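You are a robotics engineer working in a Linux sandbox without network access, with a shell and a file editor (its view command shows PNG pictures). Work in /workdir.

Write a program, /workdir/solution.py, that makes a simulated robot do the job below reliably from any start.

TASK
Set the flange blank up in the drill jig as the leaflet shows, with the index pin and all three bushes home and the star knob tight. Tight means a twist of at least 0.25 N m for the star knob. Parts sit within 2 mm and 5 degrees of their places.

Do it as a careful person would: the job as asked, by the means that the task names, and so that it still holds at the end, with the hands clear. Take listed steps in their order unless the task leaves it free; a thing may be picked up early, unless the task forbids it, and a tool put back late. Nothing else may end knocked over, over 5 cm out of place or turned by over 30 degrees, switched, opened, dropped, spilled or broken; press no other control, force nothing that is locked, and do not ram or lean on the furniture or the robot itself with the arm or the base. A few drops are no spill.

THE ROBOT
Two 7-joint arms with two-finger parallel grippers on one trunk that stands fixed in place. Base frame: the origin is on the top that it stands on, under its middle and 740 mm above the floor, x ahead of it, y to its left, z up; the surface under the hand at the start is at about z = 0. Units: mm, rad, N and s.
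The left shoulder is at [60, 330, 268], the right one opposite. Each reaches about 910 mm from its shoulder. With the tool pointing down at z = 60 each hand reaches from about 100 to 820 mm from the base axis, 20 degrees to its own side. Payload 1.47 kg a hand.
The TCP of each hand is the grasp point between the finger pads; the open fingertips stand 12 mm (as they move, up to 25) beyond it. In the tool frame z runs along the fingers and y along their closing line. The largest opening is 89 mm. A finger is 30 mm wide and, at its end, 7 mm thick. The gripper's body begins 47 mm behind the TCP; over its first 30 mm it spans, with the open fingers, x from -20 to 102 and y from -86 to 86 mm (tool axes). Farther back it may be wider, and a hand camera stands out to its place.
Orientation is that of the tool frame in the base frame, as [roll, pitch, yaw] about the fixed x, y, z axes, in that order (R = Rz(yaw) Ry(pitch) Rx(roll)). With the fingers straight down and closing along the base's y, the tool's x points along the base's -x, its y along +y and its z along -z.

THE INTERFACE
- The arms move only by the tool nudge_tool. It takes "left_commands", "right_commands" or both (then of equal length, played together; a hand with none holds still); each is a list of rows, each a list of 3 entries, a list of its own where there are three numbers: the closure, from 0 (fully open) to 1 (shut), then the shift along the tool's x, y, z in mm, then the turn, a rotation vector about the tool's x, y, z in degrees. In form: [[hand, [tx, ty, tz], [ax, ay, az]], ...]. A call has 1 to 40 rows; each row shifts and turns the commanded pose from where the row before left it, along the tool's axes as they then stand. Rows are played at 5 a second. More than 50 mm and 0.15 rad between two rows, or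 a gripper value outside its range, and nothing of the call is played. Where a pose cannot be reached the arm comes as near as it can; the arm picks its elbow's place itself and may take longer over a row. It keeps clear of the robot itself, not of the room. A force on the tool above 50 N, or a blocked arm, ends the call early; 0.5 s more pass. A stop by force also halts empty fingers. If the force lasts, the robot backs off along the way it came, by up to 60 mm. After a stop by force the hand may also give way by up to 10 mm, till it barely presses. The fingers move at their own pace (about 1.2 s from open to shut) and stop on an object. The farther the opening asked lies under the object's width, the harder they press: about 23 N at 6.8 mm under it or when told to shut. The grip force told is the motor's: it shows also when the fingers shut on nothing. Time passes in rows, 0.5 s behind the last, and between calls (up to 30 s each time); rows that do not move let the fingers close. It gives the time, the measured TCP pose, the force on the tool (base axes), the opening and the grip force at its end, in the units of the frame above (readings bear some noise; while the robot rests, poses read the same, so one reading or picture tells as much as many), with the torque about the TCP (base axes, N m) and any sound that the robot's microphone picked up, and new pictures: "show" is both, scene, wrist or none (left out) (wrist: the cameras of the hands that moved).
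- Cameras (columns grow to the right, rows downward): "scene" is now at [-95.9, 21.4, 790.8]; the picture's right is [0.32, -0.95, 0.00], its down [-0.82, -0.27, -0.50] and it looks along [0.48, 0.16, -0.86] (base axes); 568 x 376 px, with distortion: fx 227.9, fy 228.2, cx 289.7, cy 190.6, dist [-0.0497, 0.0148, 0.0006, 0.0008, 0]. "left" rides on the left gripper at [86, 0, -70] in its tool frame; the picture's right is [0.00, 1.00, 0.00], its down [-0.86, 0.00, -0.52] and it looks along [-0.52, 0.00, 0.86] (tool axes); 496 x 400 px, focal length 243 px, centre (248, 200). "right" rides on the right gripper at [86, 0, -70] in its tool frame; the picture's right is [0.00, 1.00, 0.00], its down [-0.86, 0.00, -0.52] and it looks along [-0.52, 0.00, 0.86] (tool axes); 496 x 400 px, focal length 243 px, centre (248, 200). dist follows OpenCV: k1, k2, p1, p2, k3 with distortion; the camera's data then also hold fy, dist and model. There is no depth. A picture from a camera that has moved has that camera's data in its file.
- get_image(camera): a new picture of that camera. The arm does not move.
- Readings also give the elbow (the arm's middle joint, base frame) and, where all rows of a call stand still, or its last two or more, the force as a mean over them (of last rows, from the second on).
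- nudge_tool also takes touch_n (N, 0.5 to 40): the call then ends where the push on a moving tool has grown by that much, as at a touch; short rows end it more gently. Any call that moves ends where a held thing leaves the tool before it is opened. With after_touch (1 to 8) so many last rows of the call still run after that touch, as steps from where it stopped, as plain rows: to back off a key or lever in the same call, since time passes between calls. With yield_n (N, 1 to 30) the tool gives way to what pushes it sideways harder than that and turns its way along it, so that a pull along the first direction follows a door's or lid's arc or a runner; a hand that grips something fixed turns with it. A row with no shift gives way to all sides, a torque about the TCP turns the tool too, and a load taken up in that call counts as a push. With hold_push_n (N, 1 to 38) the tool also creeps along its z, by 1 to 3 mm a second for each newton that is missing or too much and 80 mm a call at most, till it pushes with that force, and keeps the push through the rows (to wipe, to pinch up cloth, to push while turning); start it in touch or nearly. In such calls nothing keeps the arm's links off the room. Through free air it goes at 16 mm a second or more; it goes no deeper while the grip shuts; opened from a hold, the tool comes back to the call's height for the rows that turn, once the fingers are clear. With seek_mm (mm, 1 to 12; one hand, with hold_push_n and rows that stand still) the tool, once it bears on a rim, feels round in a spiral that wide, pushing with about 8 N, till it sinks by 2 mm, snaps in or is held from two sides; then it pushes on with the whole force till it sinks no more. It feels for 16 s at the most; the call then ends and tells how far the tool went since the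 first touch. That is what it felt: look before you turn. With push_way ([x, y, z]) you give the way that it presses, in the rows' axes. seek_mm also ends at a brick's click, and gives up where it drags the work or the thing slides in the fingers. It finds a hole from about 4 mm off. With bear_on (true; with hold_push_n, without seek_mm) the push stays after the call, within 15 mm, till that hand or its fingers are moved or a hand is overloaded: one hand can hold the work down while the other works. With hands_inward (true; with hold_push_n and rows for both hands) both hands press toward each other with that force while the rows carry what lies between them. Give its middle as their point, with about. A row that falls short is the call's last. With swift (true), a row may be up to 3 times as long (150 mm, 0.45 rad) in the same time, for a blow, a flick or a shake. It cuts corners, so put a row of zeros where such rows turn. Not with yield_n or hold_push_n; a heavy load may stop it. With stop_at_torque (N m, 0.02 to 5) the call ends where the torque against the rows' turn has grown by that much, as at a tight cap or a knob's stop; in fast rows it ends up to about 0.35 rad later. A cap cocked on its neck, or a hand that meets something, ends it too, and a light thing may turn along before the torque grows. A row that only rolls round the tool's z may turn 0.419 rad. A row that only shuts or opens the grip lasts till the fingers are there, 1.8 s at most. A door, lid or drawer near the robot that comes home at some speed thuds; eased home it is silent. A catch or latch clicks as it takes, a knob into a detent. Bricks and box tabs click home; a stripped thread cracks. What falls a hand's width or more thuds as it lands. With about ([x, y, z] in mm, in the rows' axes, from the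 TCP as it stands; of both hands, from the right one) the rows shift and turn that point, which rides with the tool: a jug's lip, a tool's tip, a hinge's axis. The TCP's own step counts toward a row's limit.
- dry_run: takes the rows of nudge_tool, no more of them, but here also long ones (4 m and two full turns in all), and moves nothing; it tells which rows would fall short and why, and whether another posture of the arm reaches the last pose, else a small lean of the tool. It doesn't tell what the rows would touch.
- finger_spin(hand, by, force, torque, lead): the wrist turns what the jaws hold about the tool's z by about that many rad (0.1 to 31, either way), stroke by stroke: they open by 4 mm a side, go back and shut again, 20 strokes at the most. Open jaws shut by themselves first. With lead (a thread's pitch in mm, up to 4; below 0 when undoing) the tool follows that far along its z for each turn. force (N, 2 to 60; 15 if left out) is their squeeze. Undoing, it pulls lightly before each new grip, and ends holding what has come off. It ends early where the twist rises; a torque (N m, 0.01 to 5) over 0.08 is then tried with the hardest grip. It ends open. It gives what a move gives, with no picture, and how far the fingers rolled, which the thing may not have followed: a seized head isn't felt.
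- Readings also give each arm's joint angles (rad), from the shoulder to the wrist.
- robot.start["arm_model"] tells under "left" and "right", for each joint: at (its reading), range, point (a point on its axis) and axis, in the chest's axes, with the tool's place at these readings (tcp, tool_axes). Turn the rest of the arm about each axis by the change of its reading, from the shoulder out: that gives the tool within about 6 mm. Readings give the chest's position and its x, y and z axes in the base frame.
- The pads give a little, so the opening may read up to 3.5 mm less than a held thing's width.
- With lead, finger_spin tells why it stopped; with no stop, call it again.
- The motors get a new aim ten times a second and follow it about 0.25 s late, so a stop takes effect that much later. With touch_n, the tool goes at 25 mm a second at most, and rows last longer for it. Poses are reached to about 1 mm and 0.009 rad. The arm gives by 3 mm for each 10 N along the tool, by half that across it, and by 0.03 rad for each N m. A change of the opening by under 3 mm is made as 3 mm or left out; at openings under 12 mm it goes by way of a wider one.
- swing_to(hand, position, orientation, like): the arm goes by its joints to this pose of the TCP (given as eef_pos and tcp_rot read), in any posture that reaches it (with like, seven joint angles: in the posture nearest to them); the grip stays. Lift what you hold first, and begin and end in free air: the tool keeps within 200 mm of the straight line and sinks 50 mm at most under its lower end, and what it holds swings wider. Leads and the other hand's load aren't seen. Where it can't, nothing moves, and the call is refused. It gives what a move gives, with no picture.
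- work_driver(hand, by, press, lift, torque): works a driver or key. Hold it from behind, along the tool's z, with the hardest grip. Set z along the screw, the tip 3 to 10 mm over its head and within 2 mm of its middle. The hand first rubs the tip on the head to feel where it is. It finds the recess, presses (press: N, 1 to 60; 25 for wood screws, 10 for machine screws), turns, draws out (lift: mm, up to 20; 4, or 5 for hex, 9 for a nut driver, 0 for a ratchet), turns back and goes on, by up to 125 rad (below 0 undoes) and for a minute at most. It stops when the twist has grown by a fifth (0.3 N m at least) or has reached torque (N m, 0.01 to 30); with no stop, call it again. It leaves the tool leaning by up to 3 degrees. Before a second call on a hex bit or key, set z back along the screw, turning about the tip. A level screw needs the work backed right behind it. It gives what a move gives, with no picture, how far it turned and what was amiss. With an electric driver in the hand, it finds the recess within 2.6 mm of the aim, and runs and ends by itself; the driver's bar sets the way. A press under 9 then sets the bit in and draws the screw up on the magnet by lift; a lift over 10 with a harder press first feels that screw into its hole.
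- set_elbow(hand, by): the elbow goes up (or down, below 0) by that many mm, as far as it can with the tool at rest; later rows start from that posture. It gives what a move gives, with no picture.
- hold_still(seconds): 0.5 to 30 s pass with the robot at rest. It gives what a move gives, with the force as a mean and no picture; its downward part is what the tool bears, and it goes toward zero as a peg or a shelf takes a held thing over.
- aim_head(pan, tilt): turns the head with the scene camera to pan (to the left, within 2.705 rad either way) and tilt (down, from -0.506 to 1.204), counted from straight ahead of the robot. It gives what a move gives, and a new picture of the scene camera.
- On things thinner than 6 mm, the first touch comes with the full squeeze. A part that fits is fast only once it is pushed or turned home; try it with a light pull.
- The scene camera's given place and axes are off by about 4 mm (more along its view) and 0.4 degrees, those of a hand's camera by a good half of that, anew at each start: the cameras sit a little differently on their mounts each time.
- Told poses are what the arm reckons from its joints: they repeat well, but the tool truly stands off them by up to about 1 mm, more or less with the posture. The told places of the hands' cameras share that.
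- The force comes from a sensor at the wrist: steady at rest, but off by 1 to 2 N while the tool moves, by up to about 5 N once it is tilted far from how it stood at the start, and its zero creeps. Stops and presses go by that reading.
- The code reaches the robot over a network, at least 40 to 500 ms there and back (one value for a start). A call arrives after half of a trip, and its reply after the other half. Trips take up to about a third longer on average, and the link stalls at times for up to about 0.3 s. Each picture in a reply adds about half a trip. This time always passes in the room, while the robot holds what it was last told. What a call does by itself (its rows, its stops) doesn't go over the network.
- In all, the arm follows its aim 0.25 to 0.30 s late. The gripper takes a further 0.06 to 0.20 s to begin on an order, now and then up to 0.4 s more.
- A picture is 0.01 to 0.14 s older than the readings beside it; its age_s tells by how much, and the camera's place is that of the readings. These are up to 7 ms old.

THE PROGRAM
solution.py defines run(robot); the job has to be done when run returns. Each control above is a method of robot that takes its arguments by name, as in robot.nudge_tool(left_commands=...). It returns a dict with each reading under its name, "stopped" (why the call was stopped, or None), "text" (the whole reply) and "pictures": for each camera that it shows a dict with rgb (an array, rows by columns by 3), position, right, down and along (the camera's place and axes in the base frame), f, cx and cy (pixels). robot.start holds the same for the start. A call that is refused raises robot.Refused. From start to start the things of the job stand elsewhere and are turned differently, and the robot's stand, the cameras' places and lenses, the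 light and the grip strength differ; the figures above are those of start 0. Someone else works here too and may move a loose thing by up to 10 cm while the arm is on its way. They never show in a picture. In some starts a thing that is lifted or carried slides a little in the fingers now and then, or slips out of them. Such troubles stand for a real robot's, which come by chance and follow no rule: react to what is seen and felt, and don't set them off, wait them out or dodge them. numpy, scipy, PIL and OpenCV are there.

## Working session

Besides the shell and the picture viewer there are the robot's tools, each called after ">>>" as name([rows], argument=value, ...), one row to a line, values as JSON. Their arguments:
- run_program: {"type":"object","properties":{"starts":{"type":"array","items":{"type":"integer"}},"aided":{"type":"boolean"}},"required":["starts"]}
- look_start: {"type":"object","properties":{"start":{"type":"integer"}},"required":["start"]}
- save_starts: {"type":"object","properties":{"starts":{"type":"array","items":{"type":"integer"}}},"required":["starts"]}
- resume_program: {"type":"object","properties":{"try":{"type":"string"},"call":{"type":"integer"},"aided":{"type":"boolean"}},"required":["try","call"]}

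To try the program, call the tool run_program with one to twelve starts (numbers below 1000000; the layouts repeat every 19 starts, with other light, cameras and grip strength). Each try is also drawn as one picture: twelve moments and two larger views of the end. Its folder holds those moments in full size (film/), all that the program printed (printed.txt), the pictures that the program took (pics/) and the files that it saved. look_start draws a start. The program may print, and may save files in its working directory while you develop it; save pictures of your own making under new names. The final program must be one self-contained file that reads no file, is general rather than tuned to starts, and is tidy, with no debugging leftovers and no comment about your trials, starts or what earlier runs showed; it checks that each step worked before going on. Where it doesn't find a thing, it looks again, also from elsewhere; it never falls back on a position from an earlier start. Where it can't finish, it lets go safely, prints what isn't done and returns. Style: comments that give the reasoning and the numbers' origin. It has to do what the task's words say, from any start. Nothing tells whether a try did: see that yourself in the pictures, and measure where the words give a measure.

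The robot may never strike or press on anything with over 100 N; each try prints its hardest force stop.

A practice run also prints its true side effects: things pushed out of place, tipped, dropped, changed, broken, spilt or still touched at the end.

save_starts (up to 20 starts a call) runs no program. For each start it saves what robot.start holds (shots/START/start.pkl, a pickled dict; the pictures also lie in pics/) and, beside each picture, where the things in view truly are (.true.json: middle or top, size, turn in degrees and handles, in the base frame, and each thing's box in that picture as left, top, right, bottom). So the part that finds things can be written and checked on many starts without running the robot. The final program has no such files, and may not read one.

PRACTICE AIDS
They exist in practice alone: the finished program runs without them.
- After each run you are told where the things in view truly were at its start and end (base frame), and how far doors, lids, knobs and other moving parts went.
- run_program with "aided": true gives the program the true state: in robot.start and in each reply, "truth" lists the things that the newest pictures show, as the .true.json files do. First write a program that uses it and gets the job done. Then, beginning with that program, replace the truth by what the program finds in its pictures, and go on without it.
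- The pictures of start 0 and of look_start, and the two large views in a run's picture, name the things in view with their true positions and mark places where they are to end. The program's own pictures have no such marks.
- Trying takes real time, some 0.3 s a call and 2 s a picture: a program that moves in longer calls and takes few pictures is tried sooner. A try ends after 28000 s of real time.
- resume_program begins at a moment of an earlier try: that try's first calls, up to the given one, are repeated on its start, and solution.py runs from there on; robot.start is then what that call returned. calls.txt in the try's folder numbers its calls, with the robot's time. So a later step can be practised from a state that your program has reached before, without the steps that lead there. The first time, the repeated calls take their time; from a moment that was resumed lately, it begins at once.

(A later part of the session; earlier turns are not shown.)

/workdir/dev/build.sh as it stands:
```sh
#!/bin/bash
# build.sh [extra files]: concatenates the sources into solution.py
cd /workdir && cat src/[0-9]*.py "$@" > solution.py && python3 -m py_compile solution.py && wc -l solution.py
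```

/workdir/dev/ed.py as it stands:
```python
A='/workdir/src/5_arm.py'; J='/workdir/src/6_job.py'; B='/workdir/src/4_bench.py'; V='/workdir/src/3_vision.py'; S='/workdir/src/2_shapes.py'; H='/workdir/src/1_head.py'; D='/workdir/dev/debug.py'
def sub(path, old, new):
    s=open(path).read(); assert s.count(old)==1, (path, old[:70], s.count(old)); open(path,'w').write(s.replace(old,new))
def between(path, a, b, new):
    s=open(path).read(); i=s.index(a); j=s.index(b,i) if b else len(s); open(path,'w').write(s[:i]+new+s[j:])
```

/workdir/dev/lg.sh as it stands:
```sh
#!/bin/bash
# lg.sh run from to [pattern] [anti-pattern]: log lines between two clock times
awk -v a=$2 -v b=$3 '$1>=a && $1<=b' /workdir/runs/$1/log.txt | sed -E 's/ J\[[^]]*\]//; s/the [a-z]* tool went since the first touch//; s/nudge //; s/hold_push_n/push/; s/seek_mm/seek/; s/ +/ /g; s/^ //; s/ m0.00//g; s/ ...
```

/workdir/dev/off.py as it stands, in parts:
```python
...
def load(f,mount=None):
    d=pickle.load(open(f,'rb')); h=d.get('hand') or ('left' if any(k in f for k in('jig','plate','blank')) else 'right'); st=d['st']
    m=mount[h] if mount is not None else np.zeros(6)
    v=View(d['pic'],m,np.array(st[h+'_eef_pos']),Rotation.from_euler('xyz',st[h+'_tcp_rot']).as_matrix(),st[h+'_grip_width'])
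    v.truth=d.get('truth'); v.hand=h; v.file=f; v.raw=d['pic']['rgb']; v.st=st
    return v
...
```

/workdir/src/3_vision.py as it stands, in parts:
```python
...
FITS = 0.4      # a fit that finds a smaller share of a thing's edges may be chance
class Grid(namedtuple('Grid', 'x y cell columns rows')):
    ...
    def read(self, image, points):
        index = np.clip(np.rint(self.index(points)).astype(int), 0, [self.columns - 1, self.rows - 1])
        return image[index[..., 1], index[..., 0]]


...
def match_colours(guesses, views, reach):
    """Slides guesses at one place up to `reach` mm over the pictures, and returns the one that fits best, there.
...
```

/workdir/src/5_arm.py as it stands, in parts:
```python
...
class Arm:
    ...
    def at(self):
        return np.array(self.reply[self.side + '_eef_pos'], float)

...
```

>>> run_program(starts=[4,9,10,17,2,7], aided=true)

```text
start 4: the program ran to its end; ended at 1341 s after 665 calls; force stops 0; side effects: none; picture: runs/036_start4/film.png
truly, at the start (base frame, mm): flange blank middle [228.0, 294.0, 15.0], turned -88.0 degrees; jig plate middle [292.0, 522.0, 13.0], turned -155.0 degrees; drill bush middle [131.0, 110.0, 12.0], turned -163.0 degrees; drill bush middle [432.0, 152.0, 12.0], turned 168.0 degrees; drill bush middle [429.0, -233.0, 12.0], turned 74.0 degrees; index pin middle [171.0, -103.0, 22.0], turned 2.0 degrees; clamp washer middle [417.0, 44.0, 5.0], turned -12.0 degrees; star knob middle [112.0, -18.0, 14.0], turned -62.0 degrees; bush block middle [360.0, -120.0, 11.0], turned -90.0 degrees; flange jig leaflet middle [576.0, 130.0, 133.0], turned -89.0 degrees; sealed tin middle [600.0, -380.0, 35.0], turned -102.0 degrees
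truly, at the end (base frame, mm): jig plate middle [290.0, 133.0, 49.0], turned -90.0 degrees; drill bush middle [324.0, 130.0, 48.0], turned -152.0 degrees; drill bush middle [256.0, 130.0, 48.0], turned 6.0 degrees; drill bush middle [289.0, 189.0, 48.0], turned 3.0 degrees; index pin middle [290.0, 76.0, 44.0], turned 37.0 degrees; clamp washer middle [290.0, 150.0, 67.0], turned 4.0 degrees; star knob middle [290.0, 150.0, 85.0], turned -14.0 degrees; chip brush middle [588.0, 625.0, 6.0], turned -72.0 degrees
Setback: the flange blank does not stand as it did.
Setback: the flange blank slipped out of the fingers right above its seat.
Setback: the flange blank is not home.
Setback: the jig plate does not stand as it did.
Setback: the index pin does not stand as it did.
Setback: the drill bush does not stand as it did.
Setback: the drill bush does not stand as it did.
Setback: the drill bush does not stand as it did.
Setback: the drill bush does not stand as it did.
Setback: the drill bush slipped out of the fingers.
Setback: the drill bush slipped out of the fingers.
Setback: the clamp washer does not stand as it did.
Setback: the clamp washer slipped out of the fingers.
Setback: the clamp washer does not stand as it did.
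Setback: the star knob does not stand as it did.
The jig is set up and the star knob is tight.
clock 1340.7

start 9: the program ran to its end; ended at 915 s after 452 calls; force stops 0; side effects: none; picture: runs/036_start9/film.png
truly, at the start (base frame, mm): flange blank middle [118.0, 189.0, 15.0], turned 175.0 degrees; jig plate middle [378.0, 471.0, 13.0], turned -43.0 degrees; drill bush middle [271.0, 21.0, 12.0], turned 178.0 degrees; drill bush middle [111.0, 97.0, 12.0], turned 20.0 degrees; drill bush middle [525.0, -173.0, 12.0], turned 110.0 degrees; index pin middle [296.0, -189.0, 22.0], turned 157.0 degrees; clamp washer middle [395.0, 67.0, 5.0], turned 50.0 degrees; star knob middle [253.0, -37.0, 14.0], turned 142.0 degrees; flange jig leaflet middle [569.0, 126.0, 133.0], turned -90.0 degrees; bush block middle [360.0, -120.0, 11.0], turned -90.0 degrees
truly, at the end (base frame, mm): jig plate middle [290.0, 134.0, 49.0], turned -90.0 degrees; drill bush middle [324.0, 131.0, 48.0], turned 79.0 degrees; drill bush middle [256.0, 131.0, 48.0], turned 80.0 degrees; drill bush middle [290.0, 189.0, 48.0], turned 17.0 degrees; index pin middle [290.0, 76.0, 44.0], turned 160.0 degrees; clamp washer middle [290.0, 149.0, 66.0], turned -64.0 degrees; star knob middle [290.0, 150.0, 85.0], turned -23.0 degrees; chip brush middle [588.0, 625.0, 6.0], turned -72.0 degrees
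Setback: the flange blank does not stand as it did.
Setback: the jig plate does not stand as it did.
Setback: the index pin does not stand as it did.
Setback: the drill bush does not stand as it did.
Setback: the drill bush does not stand as it did.
Setback: the drill bush does not stand as it did.
Setback: the drill bush does not stand as it did.
Setback: the clamp washer does not stand as it did.
Setback: the star knob does not stand as it did.
The jig is set up and the star knob is tight.
clock 915.0

start 10: the program ran to its end; ended at 1224 s after 599 calls; force stops 0; side effects: none; picture: runs/036_start10/film.png
truly, at the start (base frame, mm): flange blank middle [131.0, 95.0, 15.0], turned -140.0 degrees; jig plate middle [229.0, 407.0, 13.0], turned 120.0 degrees; drill bush middle [379.0, 57.0, 12.0], turned -128.0 degrees; clamp washer middle [368.0, 234.0, 5.0], turned 152.0 degrees; flange jig leaflet middle [581.0, 41.0, 133.0], turned -89.0 degrees; bush block middle [360.0, -170.0, 11.0], turned -90.0 degrees; chip brush middle [588.0, 575.0, 6.0], turned -72.0 degrees
truly, at the end (base frame, mm): jig plate middle [290.0, 83.0, 49.0], turned -90.0 degrees; drill bush middle [324.0, 80.0, 48.0], turned 126.0 degrees; drill bush middle [291.0, 139.0, 48.0], turned -108.0 degrees; drill bush middle [257.0, 80.0, 48.0], turned -83.0 degrees; index pin middle [290.0, 26.0, 44.0], turned 79.0 degrees; clamp washer middle [290.0, 99.0, 67.0], turned 141.0 degrees; star knob middle [290.0, 100.0, 85.0], turned -95.0 degrees; chip brush middle [588.0, 575.0, 6.0], turned -72.0 degrees
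Setback: the flange blank does not stand as it did.
Setback: the jig plate does not stand as it did.
Setback: the jig plate slipped out of the fingers.
Setback: the jig plate does not stand as it did.
Setback: the index pin does not stand as it did.
Setback: the drill bush does not stand as it did.
Setback: the drill bush does not stand as it did.
Setback: the drill bush does not stand as it did.
Setback: the clamp washer does not stand as it did.
Setback: the star knob does not stand as it did.
Setback: the star knob slipped out of the fingers.
Setback: the star knob could not be taken.
Setback: the star knob could not be taken.
The jig is set up and the star knob is tight.
clock 1223.9

start 17: the program ran to its end; ended at 825 s after 439 calls; force stops 0; side effects: none; picture: runs/036_start17/film.png
truly, at the start (base frame, mm): flange blank middle [542.0, 573.0, 15.0], turned 64.0 degrees; jig plate middle [353.0, 391.0, 13.0], turned 100.0 degrees; drill bush middle [517.0, 150.0, 12.0], turned -91.0 degrees; drill bush middle [284.0, -116.0, 12.0], turned -174.0 degrees; drill bush middle [560.0, -267.0, 12.0], turned -53.0 degrees; index pin middle [348.0, 30.0, 22.0], turned -42.0 degrees; clamp washer middle [218.0, 32.0, 5.0], turned 18.0 degrees; star knob middle [564.0, -164.0, 14.0], turned -92.0 degrees; flange jig leaflet middle [653.0, 253.0, 133.0], turned -82.0 degrees; bush block middle [460.0, -70.0, 11.0], turned -90.0 degrees
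truly, at the end (base frame, mm): jig plate middle [390.0, 184.0, 49.0], turned -90.0 degrees; drill bush middle [356.0, 181.0, 48.0], turned -111.0 degrees; drill bush middle [424.0, 180.0, 48.0], turned 71.0 degrees; drill bush middle [390.0, 239.0, 48.0], turned 159.0 degrees; index pin middle [390.0, 126.0, 44.0], turned -19.0 degrees; clamp washer middle [390.0, 201.0, 66.0], turned 4.0 degrees; star knob middle [390.0, 200.0, 85.0], turned -101.0 degrees
Setback: the flange blank does not stand as it did.
Setback: the jig plate does not stand as it did.
Setback: the index pin does not stand as it did.
Setback: the drill bush does not stand as it did.
Setback: the drill bush does not stand as it did.
Setback: the drill bush does not stand as it did.
Setback: the clamp washer does not stand as it did.
Setback: the star knob does not stand as it did.
The jig is set up and the star knob is tight.
clock 824.7

start 2: the program ran to its end; ended at 889 s after 435 calls; force stops 0; side effects: none; picture: runs/036_start2/film.png
truly, at the start (base frame, mm): flange blank middle [483.0, 303.0, 15.0], turned 93.0 degrees; jig plate middle [439.0, 103.0, 13.0], turned -79.0 degrees; drill bush middle [598.0, -333.0, 12.0], turned -132.0 degrees; drill bush middle [466.0, -160.0, 12.0], turned 113.0 degrees; drill bush middle [471.0, -110.0, 12.0], turned 54.0 degrees; index pin middle [213.0, -402.0, 22.0], turned -141.0 degrees; clamp washer middle [330.0, -323.0, 5.0], turned 155.0 degrees; star knob middle [247.0, -145.0, 14.0], turned -83.0 degrees; bush block middle [460.0, -320.0, 11.0], turned -90.0 degrees; flange jig leaflet middle [653.0, -16.0, 133.0], turned -94.0 degrees
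truly, at the end (base frame, mm): flange blank middle [390.0, -50.0, 41.0], turned 38.0 degrees; jig plate middle [390.0, -66.0, 49.0], turned -90.0 degrees; drill bush middle [356.0, -69.0, 48.0], turned 101.0 degrees; drill bush middle [424.0, -69.0, 48.0], turned -53.0 degrees; drill bush middle [390.0, -11.0, 48.0], turned -35.0 degrees; index pin middle [390.0, -124.0, 44.0], turned 111.0 degrees; clamp washer middle [390.0, -50.0, 66.0], turned -160.0 degrees; star knob middle [390.0, -50.0, 85.0], turned 118.0 degrees
Setback: the flange blank does not stand as it did.
Setback: the jig plate does not stand as it did.
Setback: the index pin does not stand as it did.
Setback: the drill bush does not stand as it did.
Setback: the drill bush does not stand as it did.
Setback: the drill bush does not stand as it did.
Setback: the clamp washer does not stand as it did.
Setback: the star knob does not stand as it did.
The jig is set up and the star knob is tight.
clock 889.0

start 7: the program ran to its end; ended at 1076 s after 472 calls; force stops 0; side effects: none; picture: runs/036_start7/film.png
truly, at the start (base frame, mm): flange blank middle [195.0, 187.0, 15.0], turned -134.0 degrees; jig plate middle [403.0, 257.0, 13.0], turned 70.0 degrees; drill bush middle [501.0, -159.0, 12.0], turned -74.0 degrees; drill bush middle [471.0, -308.0, 12.0], turned 58.0 degrees; drill bush middle [279.0, -174.0, 12.0], turned -176.0 degrees; index pin middle [334.0, -79.0, 22.0], turned 155.0 degrees; clamp washer middle [445.0, 52.0, 5.0], turned 26.0 degrees; star knob middle [237.0, -109.0, 14.0], turned -10.0 degrees; bush block middle [410.0, -220.0, 11.0], turned -90.0 degrees; flange jig leaflet middle [611.0, 113.0, 133.0], turned -89.0 degrees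; sealed tin middle [650.0, -480.0, 35.0], turned -102.0 degrees
truly, at the end (base frame, mm): jig plate middle [340.0, 33.0, 49.0], turned -90.0 degrees; drill bush middle [340.0, 89.0, 48.0], turned -15.0 degrees; drill bush middle [306.0, 30.0, 48.0], turned 27.0 degrees; drill bush middle [374.0, 31.0, 48.0], turned 132.0 degrees; index pin middle [340.0, -24.0, 44.0], turned 161.0 degrees; clamp washer middle [341.0, 50.0, 66.0], turned 7.0 degrees; star knob middle [340.0, 50.0, 85.0], turned -25.0 degrees
Setback: the flange blank does not stand as it did.
Setback: the flange blank slipped out of the fingers.
Setback: the jig plate does not stand as it did.
Setback: the index pin does not stand as it did.
Setback: the drill bush does not stand as it did.
Setback: the drill bush does not stand as it did.
Setback: the drill bush does not stand as it did.
Setback: the clamp washer does not stand as it did.
Setback: the clamp washer slipped out of the fingers.
Setback: the star knob does not stand as it did.
The jig is set up and the star knob is tight.
clock 1075.7
```

```bash
cd /workdir && grep -n "SLIP" runs/036_start10/log.txt | cut -c1-150; W=190 N=70 dev/lg.sh 036_start10 780 1130 'SLIP|plan|sight|askew|!!|> set_down|> pick|= survey' 
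```

```text
130: 198.6     . SLIP L [278.0 397.3 149.7] w13.5 stopped in row 5 (left hand): the held thing left the tool; the commanded pose is now the measured o
552: 782.7     . SLIP R [114.4 -175.8 150.2] w0.0 stopped in row 5 (right hand): the held thing left the tool; the commanded pose is now the measured 
780.7 > set_down R
782.7 . SLIP R [114.4 -175.8 150.2] w0.0 row 5 (right hand): the held thing left the tool
782.7 !! set_down the star knob slipped out of the fingers
826.5 = survey (<jig [290.1 101.2 0.0] y-89.8>)<knob [151.9 -142.5 9.3] y104.0 t58.0 m0.69> cpu0.9
826.5 = plan (R W(w43 p0 r0) P([147.6 -125.2 32.0] y-76 p0) 65) 
833.8 = sight <knob [131.6 -136.9 9.3] y40.0 t58.0 m0.80> TRUE [144 -131 14] y142.0 t180 
836.6 = sight <knob [141.9 -128.6 28.0] y-158.0 t180.0 m0.84> TRUE [144 -131 14] y142.0 t180 
836.6 = plan (R W(w22 p-60 r30) P([150.5 -135.3 41.0] y-38 p-60) 44) 
842.4 = sight <knob [146.0 -132.7 0.0] y20.0 m0.78> TRUE [144 -131 14] y142.0 t180 
845.2 = sight <knob [145.2 -133.1 28.0] y-158.3 t180.0 m0.87> TRUE [144 -131 14] y142.0 t180 
845.2 > pick R <knob [145.2 -133.1 28.0] y-158.3 t180.0 m0.87> W(w22 p-60 r30)
849.9 > set_down R
864.4 = plan (R W(w43 p-44 r14) P([389.3 -368.9 30.2] y-140 p-44) 65) 
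869.4 = sight <knob [415.9 -358.5 18.6] y-136.0 t90.0 m0.84> TRUE [406 -367 20] y135.0 t90 
872.2 = sight <knob [415.9 -358.5 18.6] y-136.0 t90.0 m0.87> TRUE [406 -367 20] y135.0 t90 
872.2 = plan (R W(w43 p0 r0) P([400.8 -373.1 30.1] y-136 p0) 65) 
876.0 = sight <knob [415.9 -357.7 18.6] y-136.0 t90.0 m0.84> TRUE [406 -367 20] y135.0 t90 
878.9 = sight <knob [404.1 -369.6 28.0] y-173.0 t180.0 m0.37> TRUE [406 -367 20] y135.0 t90 
878.9 = plan (R W(w22 p-60 r30) P([397.5 -360.9 41.0] y127 p-60) 44) 
886.4 = sight <knob [415.8 -357.4 18.6] y-136.0 t90.0 m0.84> TRUE [406 -367 20] y135.0 t90 
889.1 = sight <knob [415.8 -357.4 18.6] y-136.0 t90.0 m0.87> TRUE [406 -367 20] y135.0 t90 
889.1 = plan (R W(w43 p0 r0) P([400.7 -371.9 30.1] y44 p0) 65) 
896.6 = sight <knob [415.8 -358.2 18.6] y-136.0 t90.0 m0.86> TRUE [406 -367 20] y135.0 t90 
899.4 = sight <knob [401.4 -371.9 0.0] y9.0 m0.38> TRUE [406 -367 20] y135.0 t90 
899.4 = plan (R W(w39.5 p0 rNone) P([401.4 -371.9 36.9] y69 p0) 61.50) 
903.0 = sight <knob [415.6 -358.0 18.6] y-136.0 t90.0 m0.86> TRUE [406 -367 20] y135.0 t90 
905.8 = sight <knob [415.6 -357.2 18.6] y-136.0 t90.0 m0.89> TRUE [406 -367 20] y135.0 t90 
905.8 = plan (R W(w43 p0 r0) P([400.5 -371.8 30.1] y44 p0) 65) 
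909.6 = sight <knob [415.6 -358.0 18.6] y-136.0 t90.0 m0.87> TRUE [406 -367 20] y135.0 t90 
914.0 = sight <knob [401.7 -371.5 0.0] y8.1 m0.34> TRUE [406 -367 20] y135.0 t90 
914.0 !! fetch the star knob could not be taken
916.1 = plan (R W(w39.5 p0 rNone) P([401.7 -371.5 36.9] y68 p0) 61.50) 
919.0 = sight <knob [416.0 -357.7 18.6] y-136.0 t90.0 m0.87> TRUE [406 -367 20] y135.0 t90 
921.8 = sight <knob [416.0 -357.7 18.6] y-136.0 t90.0 m0.89> TRUE [406 -367 20] y135.0 t90 
921.8 = plan (R W(w43 p0 r0) P([400.9 -372.3 30.1] y44 p0) 65) 
925.7 = sight <knob [416.0 -357.7 18.6] y-136.0 t90.0 m0.86> TRUE [406 -367 20] y135.0 t90 
928.4 = sight <knob [405.1 -371.1 0.0] y0.1 m0.32> TRUE [406 -367 20] y135.0 t90 
928.4 = plan (R W(w39.5 p0 rNone) P([405.1 -371.1 36.9] y60 p0) 61.50) 
931.9 = sight <knob [416.0 -358.1 18.6] y-136.0 t90.0 m0.85> TRUE [406 -367 20] y135.0 t90 
934.6 = sight <knob [397.2 -375.5 28.0] y-158.1 t180.0 m0.30> TRUE [406 -367 20] y135.0 t90 
934.6 = plan (R W(w22 p-60 r30) P([398.7 -364.7 41.0] y82 p-60) 44) 
940.2 = sight <knob [415.5 -357.5 18.6] y-136.0 t90.0 m0.89> TRUE [406 -367 20] y135.0 t90 
943.1 = sight <knob [415.5 -357.5 18.6] y-136.0 t90.0 m0.90> TRUE [406 -367 20] y135.0 t90 
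943.1 = plan (R W(w43 p0 r0) P([400.4 -372.1 30.1] y44 p0) 65) 
949.0 = sight <knob [415.5 -357.5 18.6] y-136.0 t90.0 m0.86> TRUE [406 -367 20] y135.0 t90 
951.8 = sight <knob [399.8 -373.6 0.0] y15.3 m0.38> TRUE [406 -367 20] y135.0 t90 
951.8 = plan (R W(w39.5 p0 rNone) P([399.8 -373.6 36.9] y75 p0) 61.50) 
955.6 = sight <knob [415.7 -358.1 18.6] y-136.0 t90.0 m0.86> TRUE [406 -367 20] y135.0 t90 
958.5 = sight <knob [415.7 -357.2 18.6] y-136.0 t90.0 m0.88> TRUE [406 -367 20] y135.0 t90 
958.5 = plan (R W(w43 p0 r0) P([400.6 -371.8 30.1] y44 p0) 65) 
962.5 = sight <knob [414.9 -357.2 18.6] y-136.0 t90.0 m0.86> TRUE [406 -367 20] y135.0 t90 
965.3 = sight <knob [415.7 -357.2 18.6] y-136.0 t90.0 m0.90> TRUE [406 -367 20] y135.0 t90 
965.3 > pick R <knob [415.7 -357.2 18.6] y-136.0 t90.0 m0.90> W(w43 p0 r0)
974.0 > set_down R
981.2 = plan (R W(w43 p-44 r14) P([430.4 -330.1 30.2] y-133 p-44) 65) 
990.2 = sight <knob [448.5 -310.4 18.6] y-132.0 t90.0 m0.86> TRUE [439 -320 20] y137.0 t90 
993.0 = sight <knob [448.5 -310.4 18.6] y-132.0 t90.0 m0.89> TRUE [439 -320 20] y137.0 t90 
993.0 !! fetch the star knob could not be taken
995.2 = plan (R W(w43 p-60 r30) P([427.6 -333.7 25.7] y-132 p-60) 65) 
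997.9 = sight <knob [448.5 -310.4 18.6] y-132.0 t90.0 m0.85> TRUE [439 -320 20] y137.0 t90 
1000.7 = sight <knob [448.5 -310.4 18.6] y-132.0 t90.0 m0.88> TRUE [439 -320 20] y137.0 t90 
1000.7 > pick R <knob [448.5 -310.4 18.6] y-132.0 t90.0 m0.88> W(w43 p-60 r30)
1009.7 > set_down R
1019.4 = plan (R W(w39.5 p0 rNone) P([440.0 -400.0 36.9] y-115 p0) 61.50) 
1023.1 = sight <knob [441.7 -399.2 0.0] m0.88> TRUE [442 -399 14] y-176.0 t0 
1025.9 = sight <knob [441.3 -400.3 0.0] y3.8 m0.72> TRUE [442 -399 14] y-176.0 t0 
1025.9 > pick R <knob [441.3 -400.3 0.0] y3.8 m0.72> W(w39.5 p0 rNone)
```

```bash
cd /workdir && python3 - <<'EOF'
exec(open('/workdir/dev/ed.py').read())
between(B, "    # To stand on another thing is the rarer case", "    if best.match < needed:", '''    # To stand on another thing is the rarer case, and takes more proof. On the bench it may merge with what is behind
    # it, and then half as many edges will do if its colours say too that it stands there.
    stands = not part.lies and match_colours([best], views, 1).match > 0.7
    needed = 1.5 * FITS if best.at[2] >= 3 else FITS / 2 if stands else FITS
''')
EOF
awk 'length>120' src/*.py; cat dev/t_pair.py | head -30; dev/build.sh dev/debug.py
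```

```text
exec(open('/workdir/dev/off.py').read())
import re
from multiprocessing import Pool
cv2.setNumThreads(1)
FULL={s.name.split()[-1]:s.name for s in STEPS}
def one(run):
    out=[]; L=open(f'{run}/log.txt').read(); run=run.split('/')[-1]
    for a,nm,x,y,z,yaw,t,b in re.findall(r'look v(\d+)[^\n]*\n[^\n]*= sight <(\w+) \[(\S+) (\S+) (\S+)\] y(\S+) t(\S+) [^\n]*\n[^\n]*nudge[^\n]*\n[^\n]*look v(\d+)',L):
        if float(t)>45 and float(t)<135 and nm!='knob': continue
        vs=[lv(run,int(a)),lv(run,int(b))]; name=FULL[nm]
        if not vs[1].truth: continue
        part=recognise(name,np.array([float(x),float(y),10.]),vs[:1],25,0 if float(t)>45 else float(z)); head=part.shape.body
        guess = match_colours([rest(name, part.middle, part.floor, yaw) for yaw in YAWS.get(name, [0])], vs[:1], 12)
        ray = vs[0].camera()[0] - guess.place(head.top * UP)
        heights = {round(z) for z in (part.floor, part.floor + 10, part.floor + 20, 0, -head.foot)}
        fits = [fit_edges(guess.moved(ray * (z - guess.at[2]) / ray[2]), vs, np.eye(3), guess.spins) for z in heights]
        best=max(fits,key=lambda f:f.match); sh=[]
        for v in vs:
            loc,px,n,k=trace_edges(v,best,1.5,()); sh.append((np.abs(((v.project(best.place(loc))-px)*n).sum(1))<.8).sum()/max(k,12))
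        T=[q for q in vs[1].truth if q['name']==name]
        tr=min(T,key=lambda q:apart(q['centre'],best.at)) if T else None
        ok=bool(tr) and apart(tr['centre'],best.at)<(22 if nm=='plate' else 5) and (tr['tilt']<8 or tr['tilt']>172)
        col=match_colours([best.moved(0*UP)],vs[1:],2).match
        out.append((nm,ok,best.match,*sh,best.at[2],col,tr['tilt'] if tr else -1,run,int(a)))
    return out
R=sum(Pool(2).map(one,[r for p in sys.argv[1:] for r in sorted(glob.glob('/workdir/runs/'+p))]),[])
pickle.dump(R,open('/tmp/pairs.pkl','wb'))
for nm in FULL:
    x=[r for r in R if r[0]==nm and r[1]]; print(nm,'right',len(x),np.percentile([r[2] for r in x],[0,2,10,50]),'low',[(round(float(r[2]),2),round(float(r[3]),2),round(r[5]),round(r[6],1),r[8][1:].replace('_start',':'),r[9]) for r in x if r[2]<.45][:14])
    x=[r for r in R if r[0]==nm and not r[1]]; print(nm,'wrong',len(x),[(round(float(r[2]),2),round(float(r[3]),2),round(r[5]),round(r[6],1),r[7]) for r in sorted(x,key=lambda r:-r[2])][:16])
1686 solution.py
```

>>> run_program(starts=[224,225,226,227,228,229,230,231,232,233,234,235])

```text
start 224: the program ran to its end; ended at 649 s after 287 calls; force stops 0; side effects: none; picture: runs/037_start224/film.png
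truly, at the start (base frame, mm): flange blank middle [262.0, 220.0, 15.0], turned 22.0 degrees; jig plate middle [452.0, 268.0, 13.0], turned -50.0 degrees; drill bush middle [238.0, -99.0, 12.0], turned 74.0 degrees; drill bush middle [244.0, 44.0, 12.0], turned -62.0 degrees; drill bush middle [385.0, -92.0, 12.0], turned -30.0 degrees; index pin middle [475.0, -29.0, 22.0], turned 71.0 degrees; clamp washer middle [201.0, -202.0, 5.0], turned -19.0 degrees; star knob middle [264.0, -11.0, 14.0], turned -160.0 degrees; bush block middle [460.0, -220.0, 11.0], turned -90.0 degrees; flange jig leaflet middle [660.0, 81.0, 133.0], turned -91.0 degrees
truly, at the end (base frame, mm): flange blank middle [390.0, 50.0, 41.0], turned 6.0 degrees; jig plate middle [390.0, 34.0, 49.0], turned -90.0 degrees; drill bush middle [356.0, 31.0, 48.0], turned 178.0 degrees; drill bush middle [423.0, 31.0, 48.0], turned 162.0 degrees; drill bush middle [389.0, 89.0, 48.0], turned 150.0 degrees; index pin middle [390.0, -24.0, 44.0], turned 94.0 degrees; clamp washer middle [390.0, 50.0, 67.0], turned -27.0 degrees; star knob middle [390.0, 50.0, 85.0], turned 14.0 degrees
Setback: the index pin does not go in.
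Setback: the jig plate is not home.
The jig is set up and the star knob is tight.
clock 648.8

start 225: the program ran to its end; ended at 471 s after 184 calls; force stops 0; side effects: none; picture: runs/037_start225/film.png
truly, at the start (base frame, mm): flange blank middle [269.0, 149.0, 15.0], turned -18.0 degrees; jig plate middle [325.0, 365.0, 13.0], turned 128.0 degrees; drill bush middle [170.0, -93.0, 12.0], turned 76.0 degrees; drill bush middle [256.0, -52.0, 12.0], turned 92.0 degrees; drill bush middle [343.0, -99.0, 12.0], turned 123.0 degrees; index pin middle [207.0, -140.0, 22.0], turned 78.0 degrees; clamp washer middle [242.0, 40.0, 5.0], turned 108.0 degrees; star knob middle [469.0, -408.0, 14.0], turned -97.0 degrees; bush block middle [460.0, -220.0, 11.0], turned -90.0 degrees; flange jig leaflet middle [629.0, -73.0, 133.0], turned -97.0 degrees
truly, at the end (base frame, mm): flange blank middle [390.0, 50.0, 41.0], turned -19.0 degrees; jig plate middle [390.0, 34.0, 49.0], turned -90.0 degrees; drill bush middle [356.0, 31.0, 48.0], turned 166.0 degrees; drill bush middle [390.0, 89.0, 48.0], turned -147.0 degrees; index pin middle [390.0, -24.0, 44.0], turned 109.0 degrees; clamp washer middle [390.0, 51.0, 66.0], turned 93.0 degrees; star knob middle [390.0, 50.0, 85.0], turned 70.0 degrees
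The jig is set up and the star knob is tight.
clock 470.8

start 226: the program ran to its end; ended at 599 s after 249 calls; force stops 0; side effects: none; picture: runs/037_start226/film.png
truly, at the start (base frame, mm): flange blank middle [542.0, 573.0, 15.0], turned 64.0 degrees; jig plate middle [353.0, 391.0, 13.0], turned 100.0 degrees; drill bush middle [517.0, 150.0, 12.0], turned -91.0 degrees; drill bush middle [284.0, -116.0, 12.0], turned -174.0 degrees; drill bush middle [560.0, -267.0, 12.0], turned -53.0 degrees; index pin middle [348.0, 30.0, 22.0], turned -42.0 degrees; clamp washer middle [218.0, 32.0, 5.0], turned 18.0 degrees; star knob middle [564.0, -164.0, 14.0], turned -92.0 degrees; bush block middle [460.0, -70.0, 11.0], turned -90.0 degrees; flange jig leaflet middle [653.0, 253.0, 133.0], turned -82.0 degrees
truly, at the end (base frame, mm): jig plate middle [390.0, 184.0, 49.0], turned -90.0 degrees; drill bush middle [356.0, 181.0, 48.0], turned 143.0 degrees; drill bush middle [390.0, 239.0, 48.0], turned -99.0 degrees; drill bush middle [424.0, 180.0, 48.0], turned -8.0 degrees; index pin middle [390.0, 126.0, 44.0], turned -33.0 degrees; clamp washer middle [390.0, 200.0, 66.0], turned 64.0 degrees; star knob middle [390.0, 200.0, 85.0], turned -103.0 degrees
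Setback: the flange blank does not stand as it did.
The jig is set up and the star knob is tight.
clock 599.4

start 227: the program ran to its end; ended at 572 s after 211 calls; force stops 0; side effects: none; picture: runs/037_start227/film.png
truly, at the start (base frame, mm): flange blank middle [211.0, 195.0, 15.0], turned 148.0 degrees; jig plate middle [364.0, 441.0, 13.0], turned 97.0 degrees; drill bush middle [518.0, -151.0, 12.0], turned 26.0 degrees; drill bush middle [321.0, -36.0, 12.0], turned 168.0 degrees; drill bush middle [478.0, 10.0, 12.0], turned -134.0 degrees; clamp washer middle [440.0, 153.0, 5.0], turned 118.0 degrees; star knob middle [200.0, -258.0, 14.0], turned -47.0 degrees; flange jig leaflet middle [628.0, 103.0, 133.0], turned -92.0 degrees; bush block middle [410.0, -170.0, 11.0], turned -90.0 degrees
truly, at the end (base frame, mm): jig plate middle [340.0, 83.0, 49.0], turned -90.0 degrees; drill bush middle [340.0, 139.0, 48.0], turned -125.0 degrees; drill bush middle [373.0, 80.0, 48.0], turned -132.0 degrees; drill bush middle [306.0, 80.0, 48.0], turned -89.0 degrees; index pin middle [340.0, 26.0, 44.0], turned 19.0 degrees; clamp washer middle [340.0, 99.0, 67.0], turned 103.0 degrees; star knob middle [340.0, 100.0, 85.0], turned 22.0 degrees
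The jig is set up and the star knob is tight.
clock 571.5

start 228: the program ran to its end; ended at 598 s after 226 calls; force stops 0; side effects: none; picture: runs/037_start228/film.png
truly, at the start (base frame, mm): flange blank middle [253.0, 158.0, 15.0], turned -47.0 degrees; jig plate middle [443.0, 390.0, 13.0], turned -25.0 degrees; drill bush middle [584.0, -144.0, 12.0], turned 88.0 degrees; drill bush middle [495.0, -13.0, 10.0], turned 91.0 degrees; drill bush middle [200.0, -3.0, 12.0], turned -114.0 degrees; index pin middle [498.0, 77.0, 22.0], turned 100.0 degrees; clamp washer middle [480.0, 189.0, 5.0], turned 124.0 degrees; star knob middle [250.0, -93.0, 14.0], turned 124.0 degrees; bush block middle [441.0, -77.0, 11.0], turned -88.0 degrees; flange jig leaflet middle [668.0, 189.0, 133.0], turned -87.0 degrees; sealed tin middle [700.0, -380.0, 35.0], turned -102.0 degrees
truly, at the end (base frame, mm): jig plate middle [390.0, 133.0, 49.0], turned -90.0 degrees; drill bush middle [389.0, 189.0, 48.0], turned -167.0 degrees; drill bush middle [356.0, 130.0, 48.0], turned 83.0 degrees; drill bush middle [423.0, 131.0, 48.0], turned 112.0 degrees; index pin middle [390.0, 76.0, 44.0], turned 87.0 degrees; clamp washer middle [389.0, 150.0, 66.0], turned 145.0 degrees; star knob middle [390.0, 150.0, 85.0], turned 113.0 degrees
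The jig is set up and the star knob is tight.
clock 597.9

start 229: the program ran to its end; ended at 938 s after 451 calls; force stops 0; side effects: none; picture: runs/037_start229/film.png
truly, at the start (base frame, mm): flange blank middle [208.0, 255.0, 15.0], turned 5.0 degrees; jig plate middle [363.0, 263.0, 13.0], turned -92.0 degrees; drill bush middle [150.0, -119.0, 12.0], turned -6.0 degrees; drill bush middle [462.0, 166.0, 12.0], turned 35.0 degrees; drill bush middle [272.0, -169.0, 12.0], turned 178.0 degrees; index pin middle [464.0, 6.0, 22.0], turned -34.0 degrees; clamp washer middle [179.0, 38.0, 5.0], turned 96.0 degrees; star knob middle [520.0, -222.0, 14.0], turned -19.0 degrees; bush block middle [410.0, -170.0, 11.0], turned -90.0 degrees; flange jig leaflet middle [627.0, 102.0, 133.0], turned -91.0 degrees; sealed tin middle [650.0, -430.0, 35.0], turned -102.0 degrees
truly, at the end (base frame, mm): jig plate middle [340.0, 84.0, 49.0], turned -90.0 degrees; drill bush middle [374.0, 80.0, 48.0], turned -70.0 degrees; drill bush middle [306.0, 81.0, 48.0], turned -69.0 degrees; drill bush middle [340.0, 139.0, 48.0], turned -93.0 degrees; index pin middle [340.0, 26.0, 44.0], turned -34.0 degrees; clamp washer middle [341.0, 100.0, 66.0], turned 127.0 degrees; star knob middle [340.0, 100.0, 85.0], turned -46.0 degrees
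Setback: the flange blank slipped out of the fingers.
Setback: the flange blank slipped out of the fingers.
Setback: the drill bush slipped out of the fingers.
Setback: the drill bush slipped out of the fingers.
Setback: the drill bush slipped out of the fingers.
Setback: the drill bush slipped out of the fingers.
The jig is set up and the star knob is tight.
clock 938.4

start 230: the program ran to its end; ended at 632 s after 263 calls; force stops 0; side effects: none; picture: runs/037_start230/film.png
truly, at the start (base frame, mm): flange blank middle [483.0, 303.0, 15.0], turned 93.0 degrees; jig plate middle [439.0, 103.0, 13.0], turned -79.0 degrees; drill bush middle [598.0, -333.0, 12.0], turned -132.0 degrees; drill bush middle [466.0, -160.0, 12.0], turned 113.0 degrees; drill bush middle [471.0, -110.0, 12.0], turned 54.0 degrees; index pin middle [213.0, -402.0, 22.0], turned -141.0 degrees; clamp washer middle [330.0, -323.0, 5.0], turned 155.0 degrees; star knob middle [247.0, -145.0, 14.0], turned -83.0 degrees; bush block middle [460.0, -320.0, 11.0], turned -90.0 degrees; flange jig leaflet middle [653.0, -16.0, 133.0], turned -94.0 degrees
truly, at the end (base frame, mm): flange blank middle [390.0, -50.0, 41.0], turned 43.0 degrees; jig plate middle [390.0, -66.0, 49.0], turned -90.0 degrees; drill bush middle [424.0, -70.0, 48.0], turned -177.0 degrees; drill bush middle [390.0, -11.0, 48.0], turned 53.0 degrees; drill bush middle [356.0, -69.0, 48.0], turned 161.0 degrees; index pin middle [390.0, -124.0, 44.0], turned -65.0 degrees; clamp washer middle [391.0, -49.0, 66.0], turned -161.0 degrees; star knob middle [390.0, -50.0, 85.0], turned 121.0 degrees
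Setback: the jig plate is not home.
The jig is set up and the star knob is tight.
clock 631.8

start 231: the program ran to its end; ended at 481 s after 194 calls; force stops 0; side effects: none; picture: runs/037_start231/film.png
truly, at the start (base frame, mm): flange blank middle [244.0, 172.0, 15.0], turned 121.0 degrees; jig plate middle [392.0, 365.0, 13.0], turned 111.0 degrees; drill bush middle [311.0, -47.0, 12.0], turned -56.0 degrees; drill bush middle [285.0, -109.0, 12.0], turned 124.0 degrees; drill bush middle [479.0, 44.0, 12.0], turned 148.0 degrees; index pin middle [414.0, -83.0, 22.0], turned -179.0 degrees; clamp washer middle [260.0, -168.0, 5.0], turned -107.0 degrees; star knob middle [561.0, -253.0, 14.0], turned 21.0 degrees; bush block middle [460.0, -220.0, 11.0], turned -90.0 degrees; flange jig leaflet middle [670.0, 52.0, 133.0], turned -92.0 degrees
truly, at the end (base frame, mm): flange blank middle [390.0, 50.0, 41.0], turned 120.0 degrees; jig plate middle [390.0, 33.0, 49.0], turned -90.0 degrees; drill bush middle [356.0, 30.0, 48.0], turned 139.0 degrees; drill bush middle [391.0, 89.0, 48.0], turned -122.0 degrees; index pin middle [390.0, -24.0, 44.0], turned -163.0 degrees; star knob middle [390.0, 50.0, 85.0], turned -107.0 degrees
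The jig is set up and the star knob is tight.
clock 481.3

start 232: the program ran to its end; ended at 493 s after 208 calls; force stops 0; side effects: none; picture: runs/037_start232/film.png
truly, at the start (base frame, mm): flange blank middle [228.0, 294.0, 15.0], turned -88.0 degrees; jig plate middle [292.0, 522.0, 13.0], turned -155.0 degrees; drill bush middle [432.0, 152.0, 12.0], turned 168.0 degrees; drill bush middle [429.0, -233.0, 12.0], turned 74.0 degrees; clamp washer middle [417.0, 44.0, 5.0], turned -12.0 degrees; bush block middle [360.0, -120.0, 11.0], turned -90.0 degrees; flange jig leaflet middle [576.0, 130.0, 133.0], turned -89.0 degrees
truly, at the end (base frame, mm): jig plate middle [290.0, 133.0, 49.0], turned -90.0 degrees; drill bush middle [256.0, 130.0, 48.0], turned -14.0 degrees; drill bush middle [324.0, 131.0, 48.0], turned -42.0 degrees; drill bush middle [290.0, 189.0, 48.0], turned -165.0 degrees; index pin middle [290.0, 76.0, 44.0], turned 33.0 degrees; clamp washer middle [291.0, 150.0, 66.0], turned -11.0 degrees; star knob middle [290.0, 150.0, 85.0], turned -20.0 degrees; chip brush middle [588.0, 625.0, 6.0], turned -72.0 degrees
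The jig is set up and the star knob is tight.
clock 493.3

start 233: the program ran to its end; ended at 587 s after 210 calls; force stops 0; side effects: none; picture: runs/037_start233/film.png
truly, at the start (base frame, mm): flange blank middle [192.0, 288.0, 15.0], turned -46.0 degrees; jig plate middle [465.0, 530.0, 13.0], turned 118.0 degrees; drill bush middle [308.0, -43.0, 12.0], turned 53.0 degrees; drill bush middle [145.0, 174.0, 12.0], turned 76.0 degrees; drill bush middle [257.0, 2.0, 12.0], turned 23.0 degrees; index pin middle [210.0, 12.0, 22.0], turned 90.0 degrees; clamp washer middle [305.0, 65.0, 5.0], turned -24.0 degrees; star knob middle [319.0, -210.0, 14.0], turned 12.0 degrees; flange jig leaflet middle [593.0, 130.0, 133.0], turned -98.0 degrees; bush block middle [410.0, -70.0, 11.0], turned -90.0 degrees; chip brush middle [638.0, 675.0, 6.0], turned -72.0 degrees
truly, at the end (base frame, mm): jig plate middle [340.0, 184.0, 49.0], turned -90.0 degrees; drill bush middle [340.0, 239.0, 48.0], turned -52.0 degrees; drill bush middle [306.0, 181.0, 48.0], turned 23.0 degrees; drill bush middle [373.0, 181.0, 48.0], turned -52.0 degrees; index pin middle [340.0, 126.0, 44.0], turned 117.0 degrees; clamp washer middle [340.0, 200.0, 66.0], turned -8.0 degrees; star knob middle [340.0, 200.0, 85.0], turned 139.0 degrees
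The jig is set up and the star knob is tight.
clock 586.9

start 234: the program ran to its end; ended at 694 s after 306 calls; force stops 0; side effects: none; picture: runs/037_start234/film.png
truly, at the start (base frame, mm): flange blank middle [212.0, 231.0, 15.0], turned 19.0 degrees; jig plate middle [409.0, 77.0, 13.0], turned -34.0 degrees; drill bush middle [489.0, -70.0, 12.0], turned -23.0 degrees; drill bush middle [276.0, -173.0, 12.0], turned 51.0 degrees; drill bush middle [531.0, -198.0, 12.0], turned -104.0 degrees; index pin middle [364.0, -203.0, 22.0], turned 67.0 degrees; clamp washer middle [243.0, 29.0, 5.0], turned -45.0 degrees; star knob middle [133.0, -236.0, 14.0], turned 169.0 degrees; bush block middle [460.0, -320.0, 11.0], turned -90.0 degrees; flange jig leaflet middle [669.0, -17.0, 133.0], turned -87.0 degrees
truly, at the end (base frame, mm): flange blank middle [390.0, -50.0, 41.0], turned 12.0 degrees; jig plate middle [390.0, -66.0, 49.0], turned -90.0 degrees; drill bush middle [424.0, -69.0, 48.0], turned -159.0 degrees; drill bush middle [356.0, -69.0, 48.0], turned 23.0 degrees; index pin middle [390.0, -124.0, 44.0], turned 78.0 degrees; clamp washer middle [391.0, -50.0, 67.0], turned -82.0 degrees; star knob middle [390.0, -50.0, 85.0], turned -174.0 degrees
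Setback: the drill bush slipped out of the fingers.
Setback: the clamp washer slipped out of the fingers.
The jig is set up and the star knob is tight.
clock 694.0

start 235: the program ran to its end; ended at 494 s after 207 calls; force stops 0; side effects: none; picture: runs/037_start235/film.png
truly, at the start (base frame, mm): flange blank middle [195.0, 187.0, 15.0], turned -134.0 degrees; jig plate middle [403.0, 257.0, 13.0], turned 70.0 degrees; drill bush middle [501.0, -159.0, 12.0], turned -74.0 degrees; drill bush middle [471.0, -308.0, 12.0], turned 58.0 degrees; drill bush middle [279.0, -174.0, 12.0], turned -176.0 degrees; index pin middle [334.0, -79.0, 22.0], turned 155.0 degrees; clamp washer middle [445.0, 52.0, 5.0], turned 26.0 degrees; star knob middle [237.0, -109.0, 14.0], turned -10.0 degrees; bush block middle [410.0, -220.0, 11.0], turned -90.0 degrees; flange jig leaflet middle [611.0, 113.0, 133.0], turned -89.0 degrees
truly, at the end (base frame, mm): jig plate middle [340.0, 33.0, 49.0], turned -90.0 degrees; drill bush middle [341.0, 89.0, 48.0], turned 79.0 degrees; drill bush middle [374.0, 30.0, 48.0], turned 26.0 degrees; drill bush middle [307.0, 30.0, 48.0], turned -55.0 degrees; index pin middle [340.0, -24.0, 44.0], turned 163.0 degrees; clamp washer middle [340.0, 50.0, 66.0], turned 21.0 degrees; star knob middle [340.0, 50.0, 85.0], turned 33.0 degrees
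The jig is set up and the star knob is tight.
clock 493.7
```

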